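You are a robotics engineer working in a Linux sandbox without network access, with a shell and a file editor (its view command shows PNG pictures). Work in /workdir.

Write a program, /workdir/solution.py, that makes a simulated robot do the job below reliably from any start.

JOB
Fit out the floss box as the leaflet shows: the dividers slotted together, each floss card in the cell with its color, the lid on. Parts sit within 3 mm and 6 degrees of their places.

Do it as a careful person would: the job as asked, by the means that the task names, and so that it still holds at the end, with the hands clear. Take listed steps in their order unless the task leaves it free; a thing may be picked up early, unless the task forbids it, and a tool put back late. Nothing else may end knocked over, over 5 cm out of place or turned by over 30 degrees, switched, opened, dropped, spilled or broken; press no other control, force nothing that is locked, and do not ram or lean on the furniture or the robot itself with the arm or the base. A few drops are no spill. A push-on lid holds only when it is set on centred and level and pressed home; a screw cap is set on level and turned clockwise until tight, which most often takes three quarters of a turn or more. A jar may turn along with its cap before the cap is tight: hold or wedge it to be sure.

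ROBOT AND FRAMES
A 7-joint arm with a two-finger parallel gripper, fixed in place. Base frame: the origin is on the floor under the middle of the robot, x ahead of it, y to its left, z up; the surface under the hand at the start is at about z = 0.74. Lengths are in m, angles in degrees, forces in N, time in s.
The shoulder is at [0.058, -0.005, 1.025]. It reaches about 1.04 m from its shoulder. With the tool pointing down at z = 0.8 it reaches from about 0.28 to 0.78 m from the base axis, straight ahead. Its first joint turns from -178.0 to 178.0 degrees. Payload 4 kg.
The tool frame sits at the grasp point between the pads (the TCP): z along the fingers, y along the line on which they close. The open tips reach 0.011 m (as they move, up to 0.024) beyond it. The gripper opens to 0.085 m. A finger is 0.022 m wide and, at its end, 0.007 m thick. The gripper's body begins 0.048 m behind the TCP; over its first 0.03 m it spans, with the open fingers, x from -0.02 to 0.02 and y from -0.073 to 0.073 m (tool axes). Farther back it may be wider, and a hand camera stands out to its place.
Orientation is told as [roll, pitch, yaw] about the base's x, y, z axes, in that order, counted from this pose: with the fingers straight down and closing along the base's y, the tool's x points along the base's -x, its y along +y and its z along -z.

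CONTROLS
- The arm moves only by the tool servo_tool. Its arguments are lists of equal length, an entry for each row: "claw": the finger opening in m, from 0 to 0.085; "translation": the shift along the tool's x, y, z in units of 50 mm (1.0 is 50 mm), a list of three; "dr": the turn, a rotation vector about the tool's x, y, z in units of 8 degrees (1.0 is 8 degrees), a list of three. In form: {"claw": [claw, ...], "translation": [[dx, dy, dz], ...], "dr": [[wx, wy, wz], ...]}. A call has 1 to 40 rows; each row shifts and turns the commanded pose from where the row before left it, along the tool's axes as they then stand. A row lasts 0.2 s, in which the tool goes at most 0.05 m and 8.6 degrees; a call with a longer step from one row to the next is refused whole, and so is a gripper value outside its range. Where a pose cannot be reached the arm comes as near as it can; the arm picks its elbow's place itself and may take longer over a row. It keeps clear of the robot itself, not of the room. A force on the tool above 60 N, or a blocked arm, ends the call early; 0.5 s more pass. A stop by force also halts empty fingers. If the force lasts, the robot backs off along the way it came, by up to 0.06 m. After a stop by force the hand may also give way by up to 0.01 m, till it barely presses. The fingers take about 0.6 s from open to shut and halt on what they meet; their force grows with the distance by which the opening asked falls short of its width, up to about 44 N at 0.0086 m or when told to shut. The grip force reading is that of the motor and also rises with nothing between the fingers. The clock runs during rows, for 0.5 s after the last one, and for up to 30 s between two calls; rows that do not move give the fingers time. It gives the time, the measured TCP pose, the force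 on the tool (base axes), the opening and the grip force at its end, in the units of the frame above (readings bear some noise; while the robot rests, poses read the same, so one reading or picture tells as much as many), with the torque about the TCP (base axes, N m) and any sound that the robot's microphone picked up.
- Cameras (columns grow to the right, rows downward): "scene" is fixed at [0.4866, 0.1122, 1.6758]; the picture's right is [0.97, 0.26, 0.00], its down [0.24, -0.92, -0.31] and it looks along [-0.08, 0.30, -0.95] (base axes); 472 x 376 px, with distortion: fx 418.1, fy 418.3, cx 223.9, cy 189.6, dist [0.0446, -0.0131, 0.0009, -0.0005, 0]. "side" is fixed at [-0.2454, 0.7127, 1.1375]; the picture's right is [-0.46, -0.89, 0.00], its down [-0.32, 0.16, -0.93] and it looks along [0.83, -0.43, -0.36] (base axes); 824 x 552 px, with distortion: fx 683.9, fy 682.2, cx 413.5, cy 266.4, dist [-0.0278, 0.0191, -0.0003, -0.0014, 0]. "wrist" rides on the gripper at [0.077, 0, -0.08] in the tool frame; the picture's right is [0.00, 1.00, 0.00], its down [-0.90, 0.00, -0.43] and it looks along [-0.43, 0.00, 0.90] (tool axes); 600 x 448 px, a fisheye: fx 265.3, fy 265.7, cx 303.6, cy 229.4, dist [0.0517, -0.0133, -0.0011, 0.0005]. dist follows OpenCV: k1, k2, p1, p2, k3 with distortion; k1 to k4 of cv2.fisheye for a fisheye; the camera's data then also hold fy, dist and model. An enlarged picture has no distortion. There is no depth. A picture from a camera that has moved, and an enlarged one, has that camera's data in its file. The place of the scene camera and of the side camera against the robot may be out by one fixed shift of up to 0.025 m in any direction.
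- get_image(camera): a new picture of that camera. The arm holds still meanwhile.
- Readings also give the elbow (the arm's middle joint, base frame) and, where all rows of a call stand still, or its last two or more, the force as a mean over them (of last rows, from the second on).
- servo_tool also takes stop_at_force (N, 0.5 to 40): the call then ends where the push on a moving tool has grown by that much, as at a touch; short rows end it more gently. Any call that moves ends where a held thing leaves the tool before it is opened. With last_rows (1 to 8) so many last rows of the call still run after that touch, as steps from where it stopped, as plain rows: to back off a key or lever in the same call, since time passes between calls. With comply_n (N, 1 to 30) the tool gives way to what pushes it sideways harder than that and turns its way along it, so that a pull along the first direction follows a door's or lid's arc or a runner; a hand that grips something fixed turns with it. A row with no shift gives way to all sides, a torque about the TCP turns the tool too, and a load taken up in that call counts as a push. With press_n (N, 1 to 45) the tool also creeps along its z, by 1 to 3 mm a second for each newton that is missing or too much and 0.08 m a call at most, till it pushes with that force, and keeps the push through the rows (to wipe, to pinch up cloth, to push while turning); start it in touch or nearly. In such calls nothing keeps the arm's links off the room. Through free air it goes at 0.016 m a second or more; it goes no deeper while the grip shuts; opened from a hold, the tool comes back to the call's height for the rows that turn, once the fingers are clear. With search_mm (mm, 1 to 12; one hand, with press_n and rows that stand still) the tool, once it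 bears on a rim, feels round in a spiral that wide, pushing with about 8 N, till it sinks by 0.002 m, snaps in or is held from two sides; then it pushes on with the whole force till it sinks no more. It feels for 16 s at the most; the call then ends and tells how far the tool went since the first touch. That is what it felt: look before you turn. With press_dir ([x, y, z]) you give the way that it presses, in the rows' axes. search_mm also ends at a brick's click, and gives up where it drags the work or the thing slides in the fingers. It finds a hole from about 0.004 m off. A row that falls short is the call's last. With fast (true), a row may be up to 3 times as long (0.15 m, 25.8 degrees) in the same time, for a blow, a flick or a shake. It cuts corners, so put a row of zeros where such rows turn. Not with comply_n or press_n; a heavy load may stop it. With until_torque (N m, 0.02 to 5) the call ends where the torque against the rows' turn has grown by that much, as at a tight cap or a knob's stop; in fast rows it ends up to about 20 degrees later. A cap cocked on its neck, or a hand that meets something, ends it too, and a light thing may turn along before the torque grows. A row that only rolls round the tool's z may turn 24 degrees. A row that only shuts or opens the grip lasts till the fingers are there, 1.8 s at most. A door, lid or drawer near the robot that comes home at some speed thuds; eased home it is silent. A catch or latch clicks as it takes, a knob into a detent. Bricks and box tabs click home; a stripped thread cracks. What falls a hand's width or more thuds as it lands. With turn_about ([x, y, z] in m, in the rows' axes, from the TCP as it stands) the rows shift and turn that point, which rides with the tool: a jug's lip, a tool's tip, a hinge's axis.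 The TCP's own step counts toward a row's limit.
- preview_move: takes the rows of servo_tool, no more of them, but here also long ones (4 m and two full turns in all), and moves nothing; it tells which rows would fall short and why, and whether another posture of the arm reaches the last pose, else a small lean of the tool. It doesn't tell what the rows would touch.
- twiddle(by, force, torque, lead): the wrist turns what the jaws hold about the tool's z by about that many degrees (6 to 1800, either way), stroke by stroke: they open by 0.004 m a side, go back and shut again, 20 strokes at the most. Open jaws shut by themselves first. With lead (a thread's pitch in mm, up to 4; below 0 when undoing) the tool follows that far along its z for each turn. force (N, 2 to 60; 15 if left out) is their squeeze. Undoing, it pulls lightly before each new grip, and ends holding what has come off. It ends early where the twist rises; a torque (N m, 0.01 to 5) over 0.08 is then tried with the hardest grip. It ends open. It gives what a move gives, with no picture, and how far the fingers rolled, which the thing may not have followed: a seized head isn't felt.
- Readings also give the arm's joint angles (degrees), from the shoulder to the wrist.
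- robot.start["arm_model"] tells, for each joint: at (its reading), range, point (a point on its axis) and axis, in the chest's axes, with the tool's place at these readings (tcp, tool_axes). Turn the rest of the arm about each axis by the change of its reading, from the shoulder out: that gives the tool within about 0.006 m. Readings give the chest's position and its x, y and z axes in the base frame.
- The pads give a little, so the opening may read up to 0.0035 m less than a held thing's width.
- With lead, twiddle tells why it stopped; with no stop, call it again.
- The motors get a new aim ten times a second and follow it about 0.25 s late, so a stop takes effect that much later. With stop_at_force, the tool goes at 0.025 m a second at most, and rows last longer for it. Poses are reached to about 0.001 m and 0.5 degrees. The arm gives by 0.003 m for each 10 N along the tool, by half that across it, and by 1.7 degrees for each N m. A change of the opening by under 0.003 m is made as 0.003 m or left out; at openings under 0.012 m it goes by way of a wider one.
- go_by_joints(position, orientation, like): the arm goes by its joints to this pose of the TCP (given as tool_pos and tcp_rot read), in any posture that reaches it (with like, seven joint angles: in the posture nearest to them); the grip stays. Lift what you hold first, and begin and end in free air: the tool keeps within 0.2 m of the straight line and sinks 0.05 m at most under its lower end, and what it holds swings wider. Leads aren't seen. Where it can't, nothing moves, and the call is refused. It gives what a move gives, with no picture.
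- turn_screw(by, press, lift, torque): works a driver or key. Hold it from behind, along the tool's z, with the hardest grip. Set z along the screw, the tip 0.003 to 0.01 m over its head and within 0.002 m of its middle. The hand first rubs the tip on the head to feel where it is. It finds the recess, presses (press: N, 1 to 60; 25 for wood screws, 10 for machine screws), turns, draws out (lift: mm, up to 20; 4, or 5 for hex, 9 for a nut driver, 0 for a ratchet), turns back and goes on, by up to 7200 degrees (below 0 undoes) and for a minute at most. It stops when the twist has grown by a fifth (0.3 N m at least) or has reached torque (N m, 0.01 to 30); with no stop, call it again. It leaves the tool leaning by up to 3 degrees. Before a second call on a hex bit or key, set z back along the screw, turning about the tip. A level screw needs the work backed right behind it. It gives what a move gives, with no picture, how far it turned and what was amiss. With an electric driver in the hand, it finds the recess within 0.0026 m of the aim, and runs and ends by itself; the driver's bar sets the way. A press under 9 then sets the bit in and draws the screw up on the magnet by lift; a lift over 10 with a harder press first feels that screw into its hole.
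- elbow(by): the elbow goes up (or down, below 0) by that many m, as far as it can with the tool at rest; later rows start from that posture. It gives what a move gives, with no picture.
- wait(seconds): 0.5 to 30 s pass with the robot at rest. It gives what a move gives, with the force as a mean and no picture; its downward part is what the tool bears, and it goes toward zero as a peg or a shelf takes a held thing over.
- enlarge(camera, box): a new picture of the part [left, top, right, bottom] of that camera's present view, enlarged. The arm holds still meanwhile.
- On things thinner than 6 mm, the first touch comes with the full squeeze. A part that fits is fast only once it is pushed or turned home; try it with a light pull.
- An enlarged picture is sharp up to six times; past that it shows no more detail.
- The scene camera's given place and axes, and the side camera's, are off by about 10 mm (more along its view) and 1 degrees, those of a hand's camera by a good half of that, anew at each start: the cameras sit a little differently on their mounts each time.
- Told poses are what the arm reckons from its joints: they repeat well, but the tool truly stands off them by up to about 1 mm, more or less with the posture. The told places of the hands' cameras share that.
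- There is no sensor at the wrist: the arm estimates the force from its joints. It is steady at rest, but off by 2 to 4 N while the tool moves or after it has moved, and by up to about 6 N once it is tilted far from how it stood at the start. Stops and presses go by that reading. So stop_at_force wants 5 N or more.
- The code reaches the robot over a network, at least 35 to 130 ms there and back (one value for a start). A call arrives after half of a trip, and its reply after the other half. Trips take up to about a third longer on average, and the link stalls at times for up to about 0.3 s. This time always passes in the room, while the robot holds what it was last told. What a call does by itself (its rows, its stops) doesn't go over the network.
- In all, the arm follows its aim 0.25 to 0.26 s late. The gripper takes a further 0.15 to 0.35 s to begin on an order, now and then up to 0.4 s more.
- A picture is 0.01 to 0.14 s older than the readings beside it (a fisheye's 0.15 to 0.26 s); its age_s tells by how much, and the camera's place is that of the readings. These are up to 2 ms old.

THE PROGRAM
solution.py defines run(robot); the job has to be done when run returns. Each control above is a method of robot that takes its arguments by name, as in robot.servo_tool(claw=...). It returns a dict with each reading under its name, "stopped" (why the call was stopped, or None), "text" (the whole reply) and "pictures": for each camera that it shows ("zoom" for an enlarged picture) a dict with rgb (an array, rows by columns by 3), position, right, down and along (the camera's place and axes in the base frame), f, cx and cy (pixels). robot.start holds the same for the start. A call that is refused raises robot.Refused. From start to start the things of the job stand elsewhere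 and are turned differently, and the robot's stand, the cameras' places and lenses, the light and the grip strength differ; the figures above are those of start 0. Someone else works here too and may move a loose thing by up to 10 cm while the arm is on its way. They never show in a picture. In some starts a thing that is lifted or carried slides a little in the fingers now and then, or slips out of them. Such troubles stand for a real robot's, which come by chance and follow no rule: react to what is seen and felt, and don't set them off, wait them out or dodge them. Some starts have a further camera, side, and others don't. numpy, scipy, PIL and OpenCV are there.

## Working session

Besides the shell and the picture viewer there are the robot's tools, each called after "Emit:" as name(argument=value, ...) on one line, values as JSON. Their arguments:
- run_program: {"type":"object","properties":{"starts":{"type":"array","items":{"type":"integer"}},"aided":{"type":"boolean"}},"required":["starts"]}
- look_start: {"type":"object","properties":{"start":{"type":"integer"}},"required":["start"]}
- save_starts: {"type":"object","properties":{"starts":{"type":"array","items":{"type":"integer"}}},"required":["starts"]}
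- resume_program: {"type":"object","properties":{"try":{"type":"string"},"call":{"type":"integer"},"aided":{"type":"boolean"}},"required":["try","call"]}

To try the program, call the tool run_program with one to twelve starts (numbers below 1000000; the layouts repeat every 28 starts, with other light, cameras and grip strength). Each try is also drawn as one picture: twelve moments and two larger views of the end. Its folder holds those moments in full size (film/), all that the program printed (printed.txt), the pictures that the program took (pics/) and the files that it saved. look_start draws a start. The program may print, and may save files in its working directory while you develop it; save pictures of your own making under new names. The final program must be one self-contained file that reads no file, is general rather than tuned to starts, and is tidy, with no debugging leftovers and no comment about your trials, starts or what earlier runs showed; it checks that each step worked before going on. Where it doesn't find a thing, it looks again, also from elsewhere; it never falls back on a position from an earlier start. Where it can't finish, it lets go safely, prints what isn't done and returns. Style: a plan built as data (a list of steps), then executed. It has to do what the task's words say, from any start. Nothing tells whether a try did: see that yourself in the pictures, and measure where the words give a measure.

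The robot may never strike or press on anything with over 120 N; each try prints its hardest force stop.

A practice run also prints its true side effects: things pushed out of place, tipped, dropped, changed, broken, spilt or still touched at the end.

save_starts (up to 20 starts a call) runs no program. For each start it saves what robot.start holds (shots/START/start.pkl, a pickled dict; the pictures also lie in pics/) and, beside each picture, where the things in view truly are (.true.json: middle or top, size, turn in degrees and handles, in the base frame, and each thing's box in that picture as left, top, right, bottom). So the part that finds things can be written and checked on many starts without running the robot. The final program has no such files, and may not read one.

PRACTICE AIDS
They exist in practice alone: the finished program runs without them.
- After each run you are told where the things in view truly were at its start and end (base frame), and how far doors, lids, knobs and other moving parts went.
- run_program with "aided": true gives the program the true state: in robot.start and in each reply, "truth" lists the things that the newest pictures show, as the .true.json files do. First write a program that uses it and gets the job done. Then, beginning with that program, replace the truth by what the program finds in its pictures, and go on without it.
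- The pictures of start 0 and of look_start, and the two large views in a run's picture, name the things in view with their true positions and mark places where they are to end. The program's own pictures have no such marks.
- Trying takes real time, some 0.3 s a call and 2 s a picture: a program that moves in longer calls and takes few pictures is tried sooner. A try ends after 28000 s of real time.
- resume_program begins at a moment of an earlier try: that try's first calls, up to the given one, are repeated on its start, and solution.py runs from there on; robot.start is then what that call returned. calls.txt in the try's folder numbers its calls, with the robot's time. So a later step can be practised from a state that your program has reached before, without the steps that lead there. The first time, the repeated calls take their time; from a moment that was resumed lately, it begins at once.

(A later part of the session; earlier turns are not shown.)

```bash
cd /workdir; ls; wc -l src/*.py; cat dev/mk.sh; cat src/a_base.py src/b_shapes.py
```

```text
dev
pics
runs
shots
solution.py
src
start0
  288 src/a_base.py
  205 src/b_shapes.py
  329 src/c_fit.py
  335 src/d_bench.py
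  431 src/e_job.py
   24 src/f_plan.py
 1612 total
#!/bin/bash
cd /workdir; cat src/*.py > solution.py; for t in "$@"; do cat dev/$t.py >> solution.py; done; python -c "import solution"
"""Fit out the floss box: comb strips, tab dividers, floss cards, lid.

Lengths are in mm and angles in degrees; a pose is a 4 x 4 matrix in the base frame.
"""
import copy
import functools
import itertools

import cv2
import numpy as np
from scipy.optimize import least_squares, linear_sum_assignment
from scipy.spatial import KDTree
from scipy.spatial.distance import cdist
from scipy.spatial.transform import Rotation

inv = np.linalg.inv
norm = np.linalg.norm


class Trouble(Exception):
    """Something did not go as intended."""


# ---------------------------------------------------------------- poses

def pose(at=(0, 0, 0), turn=(0, 0, 0)):
    """Pose(s) from a place and a rotation vector in degrees."""
    at, turn = np.broadcast_arrays(np.asarray(at, float), np.asarray(turn, float))
    out = np.zeros(at.shape[:-1] + (4, 4))
    out[..., :3, :3] = Rotation.from_rotvec(np.radians(turn)).as_matrix()
    out[..., :3, 3] = at
    out[..., 3, 3] = 1
    return out


def level(x, y, z, yaw=0.0):
    return pose((x, y, z), (0, 0, yaw))


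def carry(frame, points):
    return points @ np.swapaxes(frame[..., :3, :3], -1, -2) + frame[..., None, :3, 3]


def turn_of(frame):
    return np.degrees(Rotation.from_matrix(frame[..., :3, :3]).as_rotvec())


def yaw_of(frame):
    return np.degrees(np.arctan2(frame[1, 0] - frame[0, 1], frame[0, 0] + frame[1, 1]))


def tilt_of(frame):
    return np.degrees(np.arccos(np.clip(frame[..., 2, 2], -1, 1)))


def raised(frame, by):
    return level(0, 0, by) @ frame


def wrap(angle, middle=0.0, period=360.0):
    return (angle - middle + period / 2) % period - period / 2 + middle


DOWN = pose(turn=(0, 180, 0))
HALF_TURN = level(0, 0, 0, 180)


# ---------------------------------------------------------------- arm

SHORT = "it fell short"


class Arm:
    """Straight moves of the tool, in poses."""

    def __init__(self, robot):
        self.robot = robot
        self.reading = robot.start
        self.aim = self.tool
        self.claw = self.width
        model = robot.start["arm_model"]
        shoulder, elbow, wrist = 1000 * np.array(model["point"])[[1, 3, 5]]
        self.shoulder = shoulder + np.multiply(robot.start["chest position"], 1000)
        self.links = norm(elbow - shoulder), norm(wrist - elbow)
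        self.hand = norm(np.multiply(model["tcp"], 1000) - wrist)

    @property
    def tool(self):
        frame = level(*np.multiply(self.reading["tool_pos"], 1000))
        frame[:3, :3] = Rotation.from_euler("xyz", self.reading["tcp_rot"], degrees=True).as_matrix()
        return frame @ DOWN

    @property
    def width(self):
        return 1000 * self.reading["gripper_width"]

    def easy_yaw(self, at):
        """The yaw at which the last joint is in the middle of its range: camera away from the robot."""
        return np.degrees(np.arctan2(at[1] - self.shoulder[1], at[0] - self.shoulder[0])) - 180

    def twist(self, frame):
        return abs(self.split(frame)[6])

    def reaches(self, frame):
        """Whether the joints stay clear of their stops, with the elbow up and the wrist bent down."""
        (upper, fore), (x, y, z) = self.links, frame[:3, 3] - self.hand * frame[:3, 2] - self.shoulder
        span = norm((x, y, z))
        if not 265 < span < upper + fore - 12:
            return False
        dip = np.arccos((fore ** 2 + span ** 2 - upper ** 2) / (2 * fore * span)) - np.arcsin(z / span)
        forearm = level(0, 0, 0, np.degrees(np.arctan2(y, x))) @ pose(turn=(0, np.degrees(dip), 0))
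        along, _, above = frame[:3, 2] @ forearm[:3, :3]
        return along > -0.1 and above < -0.15

    def split(self, frame):
        """A tool pose as place, lean from the vertical and wrist turn from the easy yaw."""
        axis = np.cross((0, 0, -1), frame[:3, 2])
        lean = axis / max(norm(axis), 1e-9) * (180 - tilt_of(frame))
        yaw = yaw_of(pose(turn=-lean) @ frame @ DOWN)
        return np.r_[frame[:3, 3], lean, wrap(yaw - self.easy_yaw(frame[:3, 3]))]

    def join(self, parts):
        return pose(parts[:3], parts[3:6]) @ level(0, 0, 0, parts[6] + self.easy_yaw(parts[:3])) @ DOWN

    def between(self, start, goal, step):
        """The poses after start on the straight way to the goal."""
        a, b = self.split(start), self.split(goal)
        turning = norm(b[3:6] - a[3:6]) + abs(b[6] - a[6]) + norm(b[:2] - a[:2]) / 8
        count = int(np.ceil(max(1, norm(b[:3] - a[:3]) / step, turning / min(7.5, 1.5 * step))))
        return [self.join(a + (b - a) * (k + 1) / count) for k in range(count)]

    def rows(self, start, goals, step):
        frames = [start]
        for goal in goals:
            frames += self.between(frames[-1], goal, step)
        steps = inv(np.array(frames[:-1])) @ np.array(frames[1:])
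        return (steps[:, :3, 3] / 50).tolist(), (turn_of(steps) / 8).tolist()

    def move(self, *goals, claw=None, step=35.0, rest=2, **options):
        """Go through the goals; returns why the arm stopped early, or None."""
        self.claw = self.claw if claw is None else claw
        shifts, turns = self.rows(self.aim, goals, step) if goals else ([], [])
        shifts, turns = shifts + [[0, 0, 0]] * rest, turns + [[0, 0, 0]] * rest
        for k in range(0, len(shifts), 40):
            self.reading = self.robot.servo_tool(claw=[self.claw / 1000] * len(shifts[k:k + 40]),
                                                 translation=shifts[k:k + 40], dr=turns[k:k + 40], **options)
            if self.reading["stopped"]:
                self.aim = self.tool
                return self.reading["stopped"]
        if goals:
            miss = inv(goals[-1]) @ self.tool
            if norm(miss[:3, 3]) > 2.5 or norm(turn_of(miss)) > 1.5:
                self.aim = self.tool
                return SHORT
            self.aim = pose((self.tool - goals[-1])[:3, 3] * (0.5 if rest else 0)) @ goals[-1]
        return None

    def wound_up(self):
        roll, bend, _ = self.reading["joint angles"][4:]
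        return abs(roll) > 110 or bend < 0

    def unwind(self, at):
        """Go to a place by the joints, into the usual posture."""
        yaw = self.easy_yaw(at)
        self.reading = self.robot.go_by_joints(position=np.divide(at, 1000).tolist(), orientation=[0, 0, wrap(yaw)],
                                               like=[wrap(yaw + 180), 30, 0, 90, 0, 60, 0])
        self.aim = self.tool

    def grip(self, claw):
        self.move(claw=claw, rest=1)
        return self.width


# ---------------------------------------------------------------- pictures

WAYS = 12


class View:
    """A picture with the pose of its camera."""

    def __init__(self, picture):
        self.rgb = picture["rgb"]
        self.lens = {key: value for key, value in picture.items() if key != "rgb"}
        self.frame = level(*np.multiply(picture["position"], 1000))
        axes = np.column_stack([picture["right"], picture["down"], picture["along"]])
        self.frame[:3, :3] = Rotation.from_matrix(axes).as_matrix()
        self.cache = {}

    def pixels(self, points):
        lens = self.lens
        x, y, z = np.moveaxis((points - self.frame[:3, 3]) @ self.frame[:3, :3], -1, 0)
        if lens.get("model") == "fisheye":
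            off = np.hypot(x, y) + 1e-9
            angle = np.arctan2(off, z)
            gain = angle * np.polyval(np.r_[lens["dist"][::-1], 1], angle ** 2) / off
        else:
            gain = 1 / np.maximum(z, 1e-3)
            if "dist" in lens:
                square = np.minimum((x * x + y * y) * gain ** 2, 2)
                gain = gain * (1 + lens["dist"][0] * square + lens["dist"][1] * square ** 2)
        return np.stack([lens["f"] * x * gain + lens["cx"], lens.get("fy", lens["f"]) * y * gain + lens["cy"]], -1)

    def plan(self, middle, half, grain):
        """The picture laid onto the level plane through middle; also gives each cell's place."""
        ticks = np.arange(-half, half + 1, grain)
        places = np.stack(np.broadcast_arrays(ticks[None], ticks[:, None], 0.0), -1) + middle
        uv = self.pixels(places).astype(np.float32)
        return cv2.remap(self.rgb, uv[..., 0], uv[..., 1], cv2.INTER_LINEAR), places

    def grain(self, at):
        """The width of a pixel at a place."""
        return abs((at - self.frame[:3, 3]) @ self.frame[:3, 2]) / self.lens["f"]

    def shows(self, uv, margin=4):
        return ((uv > margin) & (uv < np.array(self.rgb.shape[1::-1]) - 1 - margin)).all(-1)

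    def tones(self, faint):
        """The picture over its local brightness; for the clear lid its violet tinge is brought out."""
        if faint not in self.cache:
            tones = cv2.GaussianBlur(self.rgb.astype(np.float32), (0, 0), 1.5 if faint else 0.8)
            tones /= cv2.GaussianBlur(tones.mean(2), (0, 0), 20)[..., None] + 25
            self.cache[faint] = tones @ np.float32([[.7, 2.5, 0], [.7, -5, 0], [.7, 2.5, 0]]) if faint else tones
        return self.cache[faint]

    def edges(self, faint, slack):
        """For each of WAYS directions: how strong an edge of that direction lies within slack pixels, if any."""
        if (faint, None) not in self.cache:
            dx, dy = (cv2.Sobel(self.tones(faint), cv2.CV_32F, *d) / 8 for d in ((1, 0), (0, 1)))
            xx, yy, xy = (dx * dx).sum(2), (dy * dy).sum(2), (dx * dy).sum(2)
            angle, size = np.arctan2(2 * xy, xx - yy) / 2, np.sqrt(xx + yy)
            ridge = cv2.Canny(*((5000 * size * f(angle)).astype(np.int16) for f in (np.cos, np.sin)), 60, 100,
                              L2gradient=True) > 0
            rows, columns = np.nonzero(ridge)
            off = wrap(np.degrees(angle[ridge]) - 180 / WAYS * np.arange(WAYS)[:, None], period=180)
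            maps = np.zeros((WAYS,) + ridge.shape, np.uint8)
            maps[:, rows, columns] = 255 * size[ridge] / (size[ridge] + 0.03) * np.clip(1.6 - abs(off) / 18, 0, 1)
            self.cache[faint, None] = maps
        if (faint, slack) not in self.cache:
            disc = cv2.getStructuringElement(cv2.MORPH_ELLIPSE, (2 * slack + 1,) * 2)
            self.cache[faint, slack] = np.array([cv2.GaussianBlur(cv2.dilate(m, disc), (0, 0), 0.3 + 0.6 * slack)
                                                 for m in self.cache[faint, None]])
        return self.cache[faint, slack]


def sample(image, uv):
    uv = (uv if uv.ndim == 3 else uv[None]).astype(np.float32)
    return cv2.remap(image, uv[..., 0], uv[..., 1], cv2.INTER_LINEAR, borderMode=cv2.BORDER_REPLICATE)


class Eye:
    """The wrist camera. Its mount is corrected once it has been measured."""

    def __init__(self, arm):
        self.arm = arm
        self.lens = View(arm.robot.start["pictures"]["wrist"])
        self.told = inv(arm.tool) @ self.lens.frame
        self.mount = self.told.copy()

    def view(self, picture):
        view = View(picture)
        view.tool, view.width = self.arm.tool, self.arm.width
        view.tool[:3, :3] = view.frame[:3, :3] @ self.told[:3, :3].T
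        view.frame = view.tool @ self.mount
        return view

    def wide(self):
        return self.view(self.arm.robot.get_image(camera="wrist")["pictures"]["wrist"])

    def zoom(self, at, radius):
        """An enlarged picture of the ball of that radius round a place."""
        self.lens.frame = self.arm.tool @ self.mount
        rows, columns = self.lens.rgb.shape[:2]
        half = np.clip(self.lens.lens["f"] * np.arctan(radius / norm(at - self.lens.frame[:3, 3])), 45, 150)
        u, v = np.clip(self.lens.pixels(np.asarray(at, float)), half, (columns - half, rows - half))
        box = [int(round(c)) for c in (u - half, v - half, u + half, v + half)]
        return self.view(self.arm.robot.enlarge(camera="wrist", box=box)["pictures"]["zoom"])

    def stand(self, at, distance, turn=0.0, lean=25.0, swing=0.0, ahead=12.0):
        """A reachable tool pose that shows a place from that distance, ahead of the picture's middle."""
        for extra in sorted(range(-40, 60, 4), key=abs):
            frame = level(*at, self.arm.easy_yaw(at)) @ pose(turn=(0, lean + extra, 0)) @ pose(turn=(swing, 0, 0))
            camera = frame @ level(0, 0, 0, turn) @ DOWN @ pose(turn=turn_of(self.mount))
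            sight = camera[:3, :3] @ (0, -np.sin(np.radians(ahead)), np.cos(np.radians(ahead)))
            camera[:3, 3] -= distance * sight
            if self.arm.reaches(camera @ inv(self.mount)):
                break
        return camera @ inv(self.mount)


# ---------------------------------------------------------------- shapes

def block(x, y, z):
    """A block from its three ranges; a single number stands for minus to plus that."""
    return np.array([sorted(r) if np.ndim(r) else (-r, r) for r in (x, y, z)], float).T


def loop(corners):
    return list(zip(corners, corners[1:] + corners[:1]))


def ring(x, y, z):
    (x0, y0, _), (x1, y1, _) = block(x, y, 0)
    return loop([(x0, y0, z), (x1, y0, z), (x1, y1, z), (x0, y1, z)])


def outline(half, y=0.0):
    """The edges round a plate, from the (x, z) corners of its right half."""
    return loop([(x, y, z) for x, z in half + [(-x, z) for x, z in half[::-1]]])


def plate(half, thick):
    across = [((s * x, -thick / 2, z), (s * x, thick / 2, z)) for x, z in half for s in (1, -1)]
    return outline(half, thick / 2) + outline(half, -thick / 2) + across


def dots(edges, spacing, least=0, lengthwise=1.0):
    """Points along edges, with the edges' directions; those along x may stand wider apart."""
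    points, ways = [], []
    for a, b in np.array(edges, float):
        length = norm(b - a)
        count = max(round(length / spacing / (lengthwise if abs(b - a)[0] > 0.9 * length else 1) + 0.2), least)
        points += [a + (b - a) * (0.5 + 0.9 * ((k + 0.5) / count - 0.5)) for k in range(count)]
        ways += [(b - a) / length] * count
    return np.array(points), np.array(ways)


def screened(points, eye, blocks):
    """Which points lie behind one of the blocks."""
    ray = eye - points
    ray = np.where(abs(ray) < 1e-9, 1e-9, ray)[:, None]
    near, far = (blocks[:, 0] + 0.2 - points[:, None]) / ray, (blocks[:, 1] - 0.2 - points[:, None]) / ray
    enter, leave = np.minimum(near, far).max(2), np.maximum(near, far).min(2)
    return ((leave > np.maximum(enter, 0)) & (enter < 1)).any(1)


def surface(blocks, spacing=2.0):
    points = []
    for low, high in blocks:
        ticks = [np.linspace(a, b, 2 + int((b - a) / spacing)) for a, b in zip(low, high)]
        cells = np.stack(np.meshgrid(*ticks), -1).reshape(-1, 3)
        points.append(cells[((cells == low) | (cells == high)).any(1)])
    return np.vstack(points)


class Shape:
    """What a thing fills (blocks), its edges, and a few points on them for a first search."""

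    def __init__(self, blocks, edges=None, rough=None, spacing=1.5, lengthwise=1.0, faint=False):
        self.blocks, self.faint = np.array(blocks), faint
        self.low, self.high = self.blocks[:, 0].min(0), self.blocks[:, 1].max(0)
        self.middle = (self.low + self.high) / 2
        self.twins = [np.eye(4), HALF_TURN]
        if edges:
            self.points, self.ways = dots(edges, spacing, 2, lengthwise)
            self.rough = dots(rough or edges, 4 * spacing)

    def skin(self):
        return surface(self.blocks)

    def corners(self):
        return surface(self.blocks, 25)

    def room(self, frame, points):
        """How far the nearest of the points stays outside."""
        points = frame[:3, :3].T @ (points - frame[:3, 3]).T
        points = points[:, ((points > self.low[:, None] - 5) & (points < self.high[:, None] + 5)).all(0)]
        return min(np.maximum(low[:, None] - points, points - high[:, None]).max(0).min(initial=5) for low, high in self.blocks)

    def seen(self, frame, view, others):
        points = carry(frame, self.points)
        keep = view.shows(view.pixels(points))
        for shape, place in [(self, frame), (hand_shape(view.width), view.tool), *others]:
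            local = carry(inv(place), np.vstack([points[keep], view.frame[:3, 3]]))
            keep[keep] = ~screened(local[:-1], local[-1], shape.blocks)
        return keep


def tip_of(claw):
    """How far the fingertips stand beyond the TCP at an opening."""
    return 24 - 57.15 + np.sqrt(57.15 ** 2 - (claw / 2 - 5.9) ** 2)


def hand_shape(claw):
    return hand_at(round(2 * claw) / 4)


@functools.lru_cache(None)
def hand_at(gap):
    tip = tip_of(2 * gap)
    finger = [(11, 0, 7, 0, 38), (7.5, 7, 12.5, 5.2, 9.5), (7.5, 7, 15, 9.5, 26), (14, 4, 24, 26, 40),
              (19, 3, 36, 40, 52), (19, 3, 52 - gap / 2, 52, tip + 48)]
    blocks = [block(x, (s * (gap + y0), s * (gap + y1)), (tip - z0, tip - z1))
              for x, y0, y1, z0, z1 in finger for s in (1, -1)]
    return Shape(blocks + [block(20, 52 + gap / 2, (-78, -48)), block(45, 52 + gap / 2, (-220, -78))])


PADS = Shape([block(12, 12, (-14, 24))])


class Plate(Shape):
    """A flat part: x along it, y through it, z up from its lower edge.

    faces are points (x, z) in its own colour and, if any, in white. holds and spare_holds are places (x, z, direction,
    depth) for a grip by the faces, at the upper edge and at the others. pinches are places (x, z, direction, width)
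    for a grip across the part where it lies flat.
    """

    def __init__(self, blocks, edges, rough, thick, faces, holds, spare_holds, pinches, reversible=False, spacing=1.5):
        super().__init__(blocks, edges, rough, spacing, lengthwise=2)
        self.thick, self.holds, self.spare_holds, self.pinches = thick, holds, spare_holds, pinches
        self.faces = [np.array([(x, 0, z) for x, z in face], float) for face in faces]
        self.height = self.high[2]
        if reversible:
            self.twins += [pose((0, 0, self.height), (180, 0, 0)) @ twin for twin in self.twins]


COMB_HALF = [(41.5, 0), (42.5, 1), (42.5, 24)] + [
    corner for x in (25.5, 8.5) for corner in
    ((x + 3.7, 24), (x + 2.5, 22), (x + 2.5, 11.5), (x - 2.5, 11.5), (x - 2.5, 22), (x - 3.7, 24))]
COMB = Plate([block(42.5, 2, (0, 11.5))] + [block(x, 2, (11.5, 24)) for x in
                                            ((-42.5, -28), (-23, -11), (-6, 6), (11, 23), (28, 42.5))],
             plate(COMB_HALF, 4), outline(COMB_HALF), thick=4,
             faces=[itertools.product((-35, -17, 0, 17, 35), (5, 19))],
             holds=[(x, 24, 0, 7.5) for x in (0, 17, -17, 25, -25)],
             spare_holds=[(x, 0, 180, 9) for x in (0, 25, -25)] + [(42.5 * s, 12, 90 * s, 12) for s in (1, -1)],
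             pinches=[(x, 12, 0, 24) for x in (0, 17, -17, 33, -33)])

DIVIDER_HALF = [(6.3, 0), (7.5, 2), (7.5, 12.5), (12.5, 12.5), (12.5, 2), (13.7, 0), (51.5, 0), (52.5, 1), (52.5, 24),
                (10, 24), (10, 35), (7, 38)]
DIVIDER = Plate([block(52.5, 2, (12.5, 24)), block(10, 2, (24, 35)), block(7, 2, (35, 38))] +
                [block(x, 2, (0, 12.5)) for x in ((-52.5, -12.5), (-7.5, 7.5), (12.5, 52.5))],
                plate(DIVIDER_HALF, 4), outline(DIVIDER_HALF), thick=4,
                faces=[[*itertools.product((-46, -24, 0, 24, 46), (6, 18)), (0, 32)]],
                holds=[(0, 38, 0, 7)] + [(x, 24, 0, 7) for x in (27, -27, 38, -38)],
                spare_holds=[(x, 0, 180, 9) for x in (0, 30, -30)] + [(52.5 * s, 12, 90 * s, 12) for s in (1, -1)],
                pinches=[(0, 19, 0, 38)] + [(x, 12, 0, 24) for x in (25, -25, 42, -42)] + [(0, 37, 90, 20)])

FLANGES = [[(16.2, z), (19, z + 2.2), (19, z + 5.3), (16.2, z + 7.5)] for z in (0, 33.5)]
FLOSS_SIDES = [((x, 0, 9), (x, 0, 32)) for x in (-15.5, 15.5)]
CARD = Plate([block(18, .75, z) for z in ((0, 7.5), (33.5, 41))] + [block(19, .75, z) for z in ((2, 5.5), (35.5, 39))] +
             [block(15.3, 1.5, (7.5, 33.5)), block(11, 3.7, (8.5, 32.5))],
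             plate(FLANGES[0], 1.5) + plate(FLANGES[1], 1.5),
             outline(FLANGES[0]) + outline(FLANGES[1]) + FLOSS_SIDES, thick=1.5,
             faces=[itertools.product((-9, 0, 9), (13, 20.5, 28)), itertools.product((-14, -6, 6, 14), (3, 38))],
             holds=[(x, 41, 0, 6) for x in (0, 8, -8)], spare_holds=[(19, z, 90, 7) for z in (-4, 45)],
             pinches=[(0, 20.5, 90, 31)], reversible=True, spacing=1.1)


def resting_card(top):
    """How a card rests in its cell with its top that far aside: upright, or with its floss against one side."""
    lean = np.sign(top) * np.arctan(max(0, abs(top) - 2.8) / 17)
    return pose((0, top - CARD.height * np.tan(lean), 0.75 * abs(lean)), (-np.degrees(lean), 0, 0))


RESTS = np.array([level(0, 0, 0, yaw) @ resting_card(top)
                  for yaw in np.arange(-9, 9.1, 1) for top in np.arange(-10, 10.1, 0.25)])
COLOURS = {"red": (165, 40, 50), "orange": (225, 110, 50), "yellow": (225, 185, 55), "green": (65, 130, 60),
           "teal": (30, 115, 115), "blue": (45, 65, 145), "purple": (120, 70, 160), "pink": (235, 145, 175),
           "grey": (145, 140, 145), "black": (50, 47, 50)}
FLOSS = {"red": (163, 66, 63), "orange": (173, 89, 44), "yellow": (163, 137, 42), "green": (49, 97, 55),
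         "teal": (55, 109, 104), "blue": (48, 70, 135), "purple": (104, 62, 129), "pink": (170, 104, 129),
         "grey": (117, 110, 110), "black": (62, 60, 58)}
CELLS = {name: (side * (17 * (k % 5) - 34), side * 32.5)
         for k, name in enumerate(COLOURS) for side in [1 if k < 5 else -1]}
COMB_TOPS = np.array([(x + d, y, 24.0) for x in range(-34, 35, 17) for d in (-2, 2) for y in (-10, 10)])
WALLS = ([block(x, 57.5, (0, 23.5)) for x in ((-46.5, -40.5), (40.5, 46.5))] +
         [block(46.5, y, (0, 23.5)) for y in ((-57.5, -53), (53, 57.5))] +
         [block(x, 61, (0, 14)) for x in ((-50, -46), (46, 50))] +
         [block(50, y, (0, 14)) for y in ((-61, -57), (57, 61))] + [block(50, 61, (-5, 0))])
PATCHES = [edge for x, y in CELLS.values() for edge in ring((x - 6, x + 6), (y - 18, y + 18), 0)]
BOX_FLOOR = Shape(WALLS, PATCHES, spacing=2)
BOX = Shape(WALLS, PATCHES + ring(45.8, 56.8, 24) + ring(46.5, 57.5, 23.3) + ring(41.2, 53.7, 24) +
            ring(40.5, 53, 23.3) + ring(50, 61, 13.4), spacing=3)


def circle(radius, z):
    return loop([(radius * np.cos(a), radius * np.sin(a), z) for a in np.arange(20) * np.pi / 10])


KNOB_COLOUR, MAT_COLOUR = (130, 60, 170), (60, 125, 90)
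LID = Shape([block(49.5, 60.5, (0, 33))] + [block(x, y, (33, 52.5)) for x, y in ((8.8, 3), (6.6, 6.6), (3, 8.8))],
            ring(49.5, 60.5, 33) + ring(49.8, 60.8, 0) + circle(9.4, 52.5) + circle(9.5, 33.5), spacing=2, faint=True)
LID_SEAT = level(0, 0, 14)
LID_TURNS = [level(0, 0, 0, yaw) for yaw in range(0, 180, 3)]
LID_TILTS = [level(0, 0, 0, bearing) @ pose(turn=(tilt, 0, 0)) @ turn
             for tilt in (7, 14, 22, 30) for bearing in range(0, 360, 30) for turn in LID_TURNS[::2]]
RAILS = {shape: Shape([block(length, (side * gap, side * (gap + 5)), (0, 5.5)) for side in (1, -1)],
                      ring(length, (gap, gap + 5), 5.5) + ring(length, (-gap, -gap - 5), 5.5))
         for shape, length, gap in ((COMB, 31, 2.3), (DIVIDER, 39.5, 2.3), (CARD, 19, 1.1))}
TABLE, FELT_OVER_FLOOR, MAT_UNDER_FLOOR, TABLE_UNDER_FLOOR = 740, 1.6, 5.2, 8.4
```

```bash
cd /workdir; cat src/c_fit.py src/f_plan.py
```

```text
# ---------------------------------------------------------------- fitting shapes to pictures

def match(shape, frames, view, slack, points, ways):
    """For each of many poses: how well the points lie on the picture's edges, within slack mm."""
    maps = view.edges(shape.faint, int(np.clip(round(slack / view.grain(frames[0, :3, 3])), 1, 14)))
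    scores = []
    for chunk in np.array_split(frames, 1 + len(frames) * len(points) // 300000):
        uv, ahead = np.split(view.pixels(carry(chunk, np.vstack([points, points + ways]))), 2, axis=1)
        way = np.arctan2(ahead[..., 0] - uv[..., 0], uv[..., 1] - ahead[..., 1]) * (WAYS / np.pi)
        inside = view.shows(uv)
        u, v = np.moveaxis(np.where(inside[..., None], uv + 0.5, 0).astype(int), -1, 0)
        scores.append(np.where(inside, maps[np.round(way).astype(int) % WAYS, v, u], 50).sum(1) / 255)
    return np.concatenate(scores)


def nudged(shape, frame, by):
    """The pose shifted along and turned about the shape's own axes, at its middle."""
    return frame @ pose(shape.middle + by[..., :3], by[..., 3:]) @ pose(-shape.middle)


def edge_offsets(view, faint, points, ways, reach):
    """Where the strongest edge lies across each point, to a fraction of a pixel."""
    uv = view.pixels(points)
    along = view.pixels(points + 0.1 * ways) - uv
    along /= norm(along, axis=1, keepdims=True) + 1e-9
    across = along[:, ::-1] * (-1, 1)
    ticks = np.arange(-reach - 1, reach + 1.01, 0.5)
    line = uv[:, None] + across[:, None] * ticks[:, None]
    profile = sum(sample(view.tones(faint), line + k * along[:, None]) for k in (-2, -1, 0, 1, 2)) / 5
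    slope = norm(profile[:, 2:] - profile[:, :-2], axis=2)
    best = slope[:, 1:-1].argmax(1) + 1
    a, b, c = (slope[np.arange(len(best)), best + k] for k in (-1, 0, 1))
    offset = ticks[best + 1] + 0.25 * (a - c) / np.minimum(a - 2 * b + c, -1e-9)
    weight = ((b >= a) & (b >= c) & (b > 0.015)) * b / (b + 0.03)
    return uv + across * offset[:, None], across, weight


def edges_found(shape, frame, view, reach, others=()):
    """The shape's visible points and the edges found near them; very fine pixels count for less."""
    keep = shape.seen(frame, view, others)
    keep[0] |= not keep.any()
    points, ways = shape.points[keep], shape.ways[keep] @ frame[:3, :3].T
    scale = max(1.0, 0.28 / view.grain(frame[:3, 3]))
    uv, across, weight = edge_offsets(view, shape.faint, carry(frame, points), ways, reach * scale)
    return points, uv, across / scale, weight


def fit(shape, frame, views, spread, others=(), rounds=4, tries=500):
    """The pose near frame that suits the pictures best, and the share of its edges that are found (0 to 1).

    spread tells how far it may be off: along and about the shape's own axes.
    """
    spread, by = np.asarray(spread, float), np.zeros(6)
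    sway = max(spread[:3].max(), np.radians(spread[3:].max()) * norm(shape.high - shape.low) / 3)
    rng = np.random.default_rng(0)
    crowd = by[None]
    for k in range(rounds):
        scale = 0.5 ** k
        keeps = [np.flatnonzero(shape.seen(nudged(shape, frame, by), view, others)) for view in views]
        keeps = [keep[::1 + len(keep) // 130] for keep in keeps]
        crowd = np.vstack([crowd, crowd[rng.integers(len(crowd), size=tries)] +
                           rng.uniform(-1, 1, (tries, 6)) * spread * scale])
        frames = nudged(shape, frame, crowd)
        score = sum(match(shape, frames, view, sway * scale / 4, shape.points[keep], shape.ways[keep])
                    for view, keep in zip(views, keeps)) / max(1, sum(map(len, keeps)))
        crowd = crowd[np.argsort(0.01 * ((crowd / np.maximum(spread, 1e-9)) ** 2).sum(1) - score)[:12]]
        by = crowd[0]
    for reach in (3, 2, 1.5):
        found = [(view, *edges_found(shape, nudged(shape, frame, by), view, reach, others)) for view in views]
        weight = np.concatenate([f[4] for f in found])
        for _ in range(2):
            frames = nudged(shape, frame, by + np.vstack([np.zeros(6), 0.01 * np.eye(6)]))
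            misses = np.hstack([((view.pixels(carry(frames, points)) - uv) * across).sum(2)
                                for view, points, uv, across, _ in found])
            slopes = (misses[1:] - misses[0]) / 0.01
            pull = slopes * weight / (1 + (misses[0] / (0.4 * reach)) ** 2)
            prior = 10 / np.maximum(spread, 1e-4) ** 2
            by = by - np.linalg.solve(pull @ slopes.T + np.diag(prior), pull @ misses[0] + prior * by)
    return nudged(shape, frame, by), float((np.minimum(1, 1.5 * weight) * (abs(misses[0]) < 1.3)).mean())


CHROMA = np.float32([[1, 0], [-.5, .866], [-.5, -.866]])


def hues(rgb):
    """Colours as unit vectors of hue, shortened where they are grey."""
    rgb = np.asarray(rgb, np.float32)
    chroma = rgb @ CHROMA / (rgb.max(-1, keepdims=True) + 20)
    return chroma / np.maximum(norm(chroma, axis=-1, keepdims=True), 0.2)


def blob(views, middle, half, grain, colour, width):
    """The place on the level plane through middle where all views show most of a hue, and how much."""
    plans = [view.plan(middle, half, grain) for view in views]
    score = np.min([cv2.GaussianBlur(np.float32(hues(image) @ hues(colour) > 0.88), (0, 0), width / grain)
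                    for image, _ in plans], 0)
    best = np.unravel_index(score.argmax(), score.shape)
    return score[best], level(*plans[0][1][best])


def box_guesses(view, middle, half):
    """Level poses at which the picture shows the pattern of the cells' colours, best first."""
    image, places = view.plan(middle, half, 2.0)
    colour = cv2.GaussianBlur(hues(image), (0, 0), 1.0)
    wanted = hues(list(COLOURS.values()))
    likeness = [np.exp(-((colour - w) ** 2).sum(2) / 0.2) for w in wanted]
    guesses = []
    for yaw in range(0, 360, 5):
        score = 0
        for like, (x, y) in zip(likeness, CELLS.values()):
            for dx, dy, _ in carry(level(0, 0, 0, yaw), np.array([(x, y + d, 0) for d in (-10, 0, 10)])):
                score = score + np.roll(like, (-round(dy / 2), -round(dx / 2)), (0, 1))
        best = np.unravel_index(score.argmax(), score.shape)
        guesses.append((score[best] / 30, level(*places[best], yaw)))
    return sorted(guesses, key=lambda guess: -guess[0])


def solve_mount(mount, box, views, found, felt=0.0):
    """The camera's mount and the box's pose that explain the edges found from several sides; also the worst misfit.

    felt is the weight of the box's given height.
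    """
    def misses(x):
        slips = x[10:].reshape(-1, 3)
        out = [x[:3] / 10, x[3:6], 12 * slips.ravel(), felt * (x[8:9] - box[2, 3])]
        for view, slip, (points, uv, across, weight) in zip(views, slips, found):
            view.frame = view.tool @ mount @ pose(x[:3], x[3:6])
            out.append(((view.pixels(carry(level(*x[6:10]), points) + slip) - uv) * across).sum(1) * weight)
        return np.concatenate(out)

    start = np.r_[np.zeros(6), box[:3, 3], yaw_of(box), np.zeros(3 * len(views))]
    x = least_squares(misses, least_squares(misses, start).x, loss="soft_l1").x
    return mount @ pose(x[:3], x[3:6]), level(*x[6:10]), abs(x[10:]).max()


def tray_guesses(view, middle, half):
    """Rectangles of cool felt on the warm table, best first: (contrast, pose, half sizes)."""
    image, places = view.plan(middle, half, 2.0)
    red, _, blue = np.moveaxis(image.astype(np.float32), -1, 0)
    warmth = np.minimum((red - blue) / (red + blue + 20), 0.25)
    warmth[hues(image) @ hues(MAT_COLOUR) > 0.8] = 0.25
    centre, sides, guesses = (len(image) - 1) / 2, (66, 71), []
    for yaw in np.arange(0, 180, 1.5):
        turned = cv2.warpAffine(warmth, cv2.getRotationMatrix2D((centre, centre), yaw, 1), warmth.shape)
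        rims = []
        for axis, side in zip((1, 0), sides):
            strip = cv2.blur(turned, (2, 110) if axis else (110, 2))
            step = np.minimum(np.roll(strip, -2, axis) - np.roll(strip, 2, axis), 0.12)
            rims += [(axis, side, step), (axis, -side, np.minimum(-step, 0.12))]
        score = sum(np.roll(cv2.dilate(step, np.ones((1, 9) if axis else (9, 1))), -side, axis)
                    for axis, side, step in rims)
        for _ in range(2):
            cell = np.unravel_index(score.argmax(), score.shape)
            ends = [cell[axis] + side - 6 + np.roll(step, 6 - side - cell[axis], axis).take(cell[1 - axis], 1 - axis)[:13].argmax()
                    for axis, side, step in rims]
            (x1, x0), (y1, y0) = 2.0 * (np.reshape(ends, (2, 2)) - centre)
            guesses.append((score[cell] / 4, level(*middle, yaw) @ level((x0 + x1) / 2, (y0 + y1) / 2, 0),
                            ((x1 - x0) / 2, (y1 - y0) / 2)))
            cv2.circle(score, cell[::-1], 100, 0, -1)
    return apart(guesses, 200)


def apart(guesses, distance):
    """Guesses (score, pose, ...) by falling score, without those that lie near a better one."""
    kept = []
    for guess in sorted(guesses, key=lambda guess: -guess[0]):
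        if all(norm(guess[1][:3, 3] - other[1][:3, 3]) > distance for other in kept):
            kept.append(guess)
    return kept


def grid(frame, halves, step, turns):
    """Poses over a block of places round frame, each with all the given turns."""
    ticks = [np.arange(-(h // step), h // step + 1) * step for h in halves]
    places = pose(np.stack(np.meshgrid(*ticks), -1).reshape(-1, 3))
    return (frame @ places[:, None] @ np.asarray(turns)[None]).reshape(-1, 4, 4)


def hunt(shape, frames, views, spread, count, distance, others=()):
    """Fit the shape at the most promising of many poses: (share of edges found, pose), best first."""
    score = sum(match(shape, frames, view, 2.5, *shape.rough) for view in views)
    best = np.argsort(-score)[:400 * count]
    seeds = apart(zip(score[best], frames[best]), distance)[:count]
    return apart([fit(shape, seed, views, spread, others)[::-1] for _, seed in seeds], distance)


def colour_at(points, views):
    return np.median(np.vstack([sample(view.rgb, view.pixels(points))[0] for view in views]), 0)


def face_colour(shape, frame, views):
    """The colour of a plate in the view that faces it best."""
    return colour_at(carry(frame, shape.faces[0]), [max(views, key=lambda view: abs((inv(frame) @ view.frame)[1, 3]))])


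def shade(rgb):
    """A colour as hue with strength, and brightness: nearby values look alike."""
    rgb = np.asarray(rgb, np.float32)
    peak = rgb.max(-1, keepdims=True) + 1
    return np.concatenate([rgb @ CHROMA / peak, 0.35 * np.log(peak)], -1)


def likeness(view, colour):
    """For each pixel: how much it looks like a colour, in more or less light (0 to 255)."""
    off = (shade(cv2.blur(view.rgb, (5, 5))) - shade(colour)) * (1, 1, 0.6)
    return np.uint8(255 * np.exp(-(off ** 2).sum(-1) / (0.12 + 0.25 * norm(shade(colour)[:2])) ** 2))


def flange_contrast(frames, view, box):
    """For each pose of an upright card: how much whiter its upper flange is than what lies beside it."""
    whites = sample(view.rgb, view.pixels(carry(box, COMB_TOPS)))[0]
    rgb = cv2.GaussianBlur(view.rgb, (0, 0), 0.8) / np.float32(whites[np.argsort(whites.min(1))[-6:]].mean(0))
    whiteness = 3 * rgb.min(2) - 2 * rgb.max(2)
    whiteness = np.clip(whiteness / np.float32(np.percentile(whiteness, 99.5)), 0, 1)
    eyes = carry(inv(frames), view.frame[None, :3, 3])[:, 0]
    foot = 7.5 * eyes[:, 1] / eyes[:, 2]
    low, high = np.minimum(foot, 0) - 0.75, np.maximum(foot, 0) + 0.75
    lines = np.stack([0 * foot - 0.35, 0 * foot + 0.35, foot, low - 0.5, high + 0.5], 1)
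    points = np.stack(np.broadcast_arrays(np.linspace(-15, 15, 11), lines[..., None], CARD.height), -1)
    found = sample(whiteness, view.pixels(carry(frames, points.reshape(len(frames), -1, 3))))
    return found.reshape(points.shape[:3]).mean(2) @ (0.35, 0.35, 0.3, -0.5, -0.5)


# ---------------------------------------------------------------- searching for a part that lies anyhow

VOXEL = 2.5


def way_of(view, points, ways):
    """Which of the WAYS directions edges have in a picture."""
    along = view.pixels(points + ways) - view.pixels(points)
    return np.round(np.arctan2(along[..., 0], -along[..., 1]) * (WAYS / np.pi)).astype(int) % WAYS


def in_sight(view, points, cloud):
    """Which points are in the picture and not behind the cloud."""
    cell = VOXEL / view.grain(points.reshape(-1, 3).mean(0))
    size = (np.array(view.rgb.shape[1::-1]) / cell).astype(int) + 2

    def cells(places):
        u, v = np.moveaxis(np.clip(view.pixels(places) / cell + 1, 0, size).astype(int), -1, 0)
        return (u, v), norm(places - view.frame[:3, 3], axis=-1)

    nearest = np.full(size + 1, np.inf)
    np.minimum.at(nearest, *cells(cloud))
    index, distance = cells(points)
    return view.shows(view.pixels(points)) & (distance < nearest[index] + 2 * VOXEL)


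def without_edges(view, things, cloud):
    """A copy of a view in which the edges of known things are wiped out."""
    maps = view.edges(False, None).copy()
    for thing in things:
        points, ways = carry(thing.pose, thing.shape.points), thing.shape.ways @ thing.pose[:3, :3].T
        keep = thing.shape.seen(thing.pose, view, ()) & in_sight(view, points, cloud)
        ends = np.round(view.pixels(points[keep, None] + ways[keep, None] * [[-1.5], [1.5]])).astype(int).tolist()
        for (a, b), way in zip(ends, way_of(view, points[keep], ways[keep])):
            for k in (-1, 0, 1):
                cv2.line(maps[(way + k) % WAYS], a, b, 0, round(1.8 / view.grain(points[0])) + 1)
    view = copy.copy(view)
    view.cache = {(False, None): maps}
    return view


def attitudes(shape):
    """Turns that cover all ways in which a plate can lie."""
    step, roll = np.degrees(5.5 / (shape.high - shape.middle)[[0, 2]])
    angles = [(yaw, pitch, turn) for pitch in np.arange(0, 90 + step / 2, step)
              for yaw in np.arange(0, 360 if pitch else 180, step / max(np.cos(np.radians(pitch)), 0.1))
              for turn in np.arange(0, 360, 90 / round(90 / roll))]
    return pose(turn=Rotation.from_euler("ZYX", angles, degrees=True).as_rotvec(degrees=True))


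def scan(part, views, floor, cloud):
    """For each attitude the place over floor at which most of the part's edges and colours show: (score, pose)."""
    shape, ticks = part.shape, VOXEL * np.arange(-50, 51)
    places = np.stack(np.meshgrid(VOXEL * np.arange(44), ticks, ticks, indexing="ij")[::-1], -1).reshape(-1, 3) + floor
    strides = len(ticks) ** np.arange(3)
    pad, span = 24 * strides[2], 28 * strides[2]
    volumes = []
    for view in views:
        maps = np.concatenate([view.edges(False, round(VOXEL / view.grain(floor))),
                               [likeness(view, colour) for colour in part.colours]])
        shown = in_sight(view, places, cloud)
        u, v = np.where(shown[:, None], view.pixels(places) + 0.5, 0).astype(int).T
        volumes.append(np.pad(np.where(shown, maps[:, v, u], 50) // 4, ((0, 0), (pad, pad))))

    @functools.lru_cache(200)
    def evidence(layers):
        return sum(volume[layer].astype(np.uint16) for volume, layer in zip(volumes, layers))

    turns = attitudes(shape)
    points = np.vstack([shape.rough[0], *shape.faces])
    offsets = pad + np.round(carry(turns, points - shape.middle) / VOXEL).astype(int) @ strides
    ways = np.stack([way_of(view, floor, carry(turns, shape.rough[1])) for view in views], -1).tolist()
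    paints = [[WAYS + k] * len(views) for k, face in enumerate(shape.faces) for _ in face]
    for turn, starts, layers in zip(turns, offsets, ways):
        score = np.zeros(span, np.uint16)
        for start, layer in zip(starts, layers + paints):
            score += evidence(tuple(layer))[start:start + span]
        best = score.argmax()
        yield score[best] / (64 * len(views) * len(points)), pose(places[best]) @ turn @ pose(-shape.middle)


def unlike(shape, guesses, count):
    """The best guesses (score, pose) that differ from each other."""
    probes = shape.middle + (shape.high - shape.middle) * [(-1, 0, 0), (1, 0, 0), (0, 0, 1)]
    kept, taken = [], np.full((1, 3, 3), np.inf)
    for score, frame in sorted(guesses, key=lambda guess: -guess[0]):
        if len(kept) < count and norm(taken - carry(frame, probes), axis=2).max(1).min() > 8:
            kept.append((score, frame))
            taken = np.concatenate([taken, carry(frame @ np.array(shape.twins), probes)])
    return kept


def support(part, frame, views, others, cloud):
    """How well the views bear out a pose, by edges and by colours (0 to 1)."""
    shape, edges, paints = part.shape, [], []
    for view in views:
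        keep = shape.seen(frame, view, others)
        edges.append((match(shape, frame[None], view, 0.5, shape.points[keep], shape.ways[keep])[0], keep.sum()))
        for face, colour in zip(shape.faces, part.colours):
            points = carry(frame, face)
            shown = in_sight(view, points, cloud)
            paints.append((sample(likeness(view, colour), view.pixels(points))[0][shown].sum() / 255, shown.sum()))
    (edges, many), (paints, some) = np.sum(edges, 0), np.sum(paints, 0)
    return edges / (many + 30), paints / (some + 1)


# ---------------------------------------------------------------- the plan

PLAN = ([("find the box and the parts", Job.survey)] +
        [(f"comb strip {k + 1}", Job.fit_in, "comb strip", level(0, y, 0)) for k, y in enumerate((10, -10))] +
        [(f"tab divider {k + 1}", Job.fit_in, "tab divider", level(x, 0, 0, 90))
         for k, x in enumerate((-25.5, -8.5, 8.5, 25.5))] +
        [("check of the dividers", Job.look_over)] +
        [(f"{colour} card", Job.fit_in, f"{colour} card", level(x, y, 0, 90)) for colour, (x, y) in CELLS.items()] +
        [("check of the contents", Job.look_over), ("lid", Job.close_box)])


def run(robot):
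    job = Job(robot)
    for k, (title, action, *arguments) in enumerate(PLAN):
        try:
            action(job, *arguments)
        except (Trouble, robot.Refused) as trouble:
            print(f"Stopped at '{title}': {trouble}. Not done:", ", ".join(step[0] for step in PLAN[k:]))
            break
    else:
        print("The floss box is fitted out and closed.")
    job.stand_clear()
```

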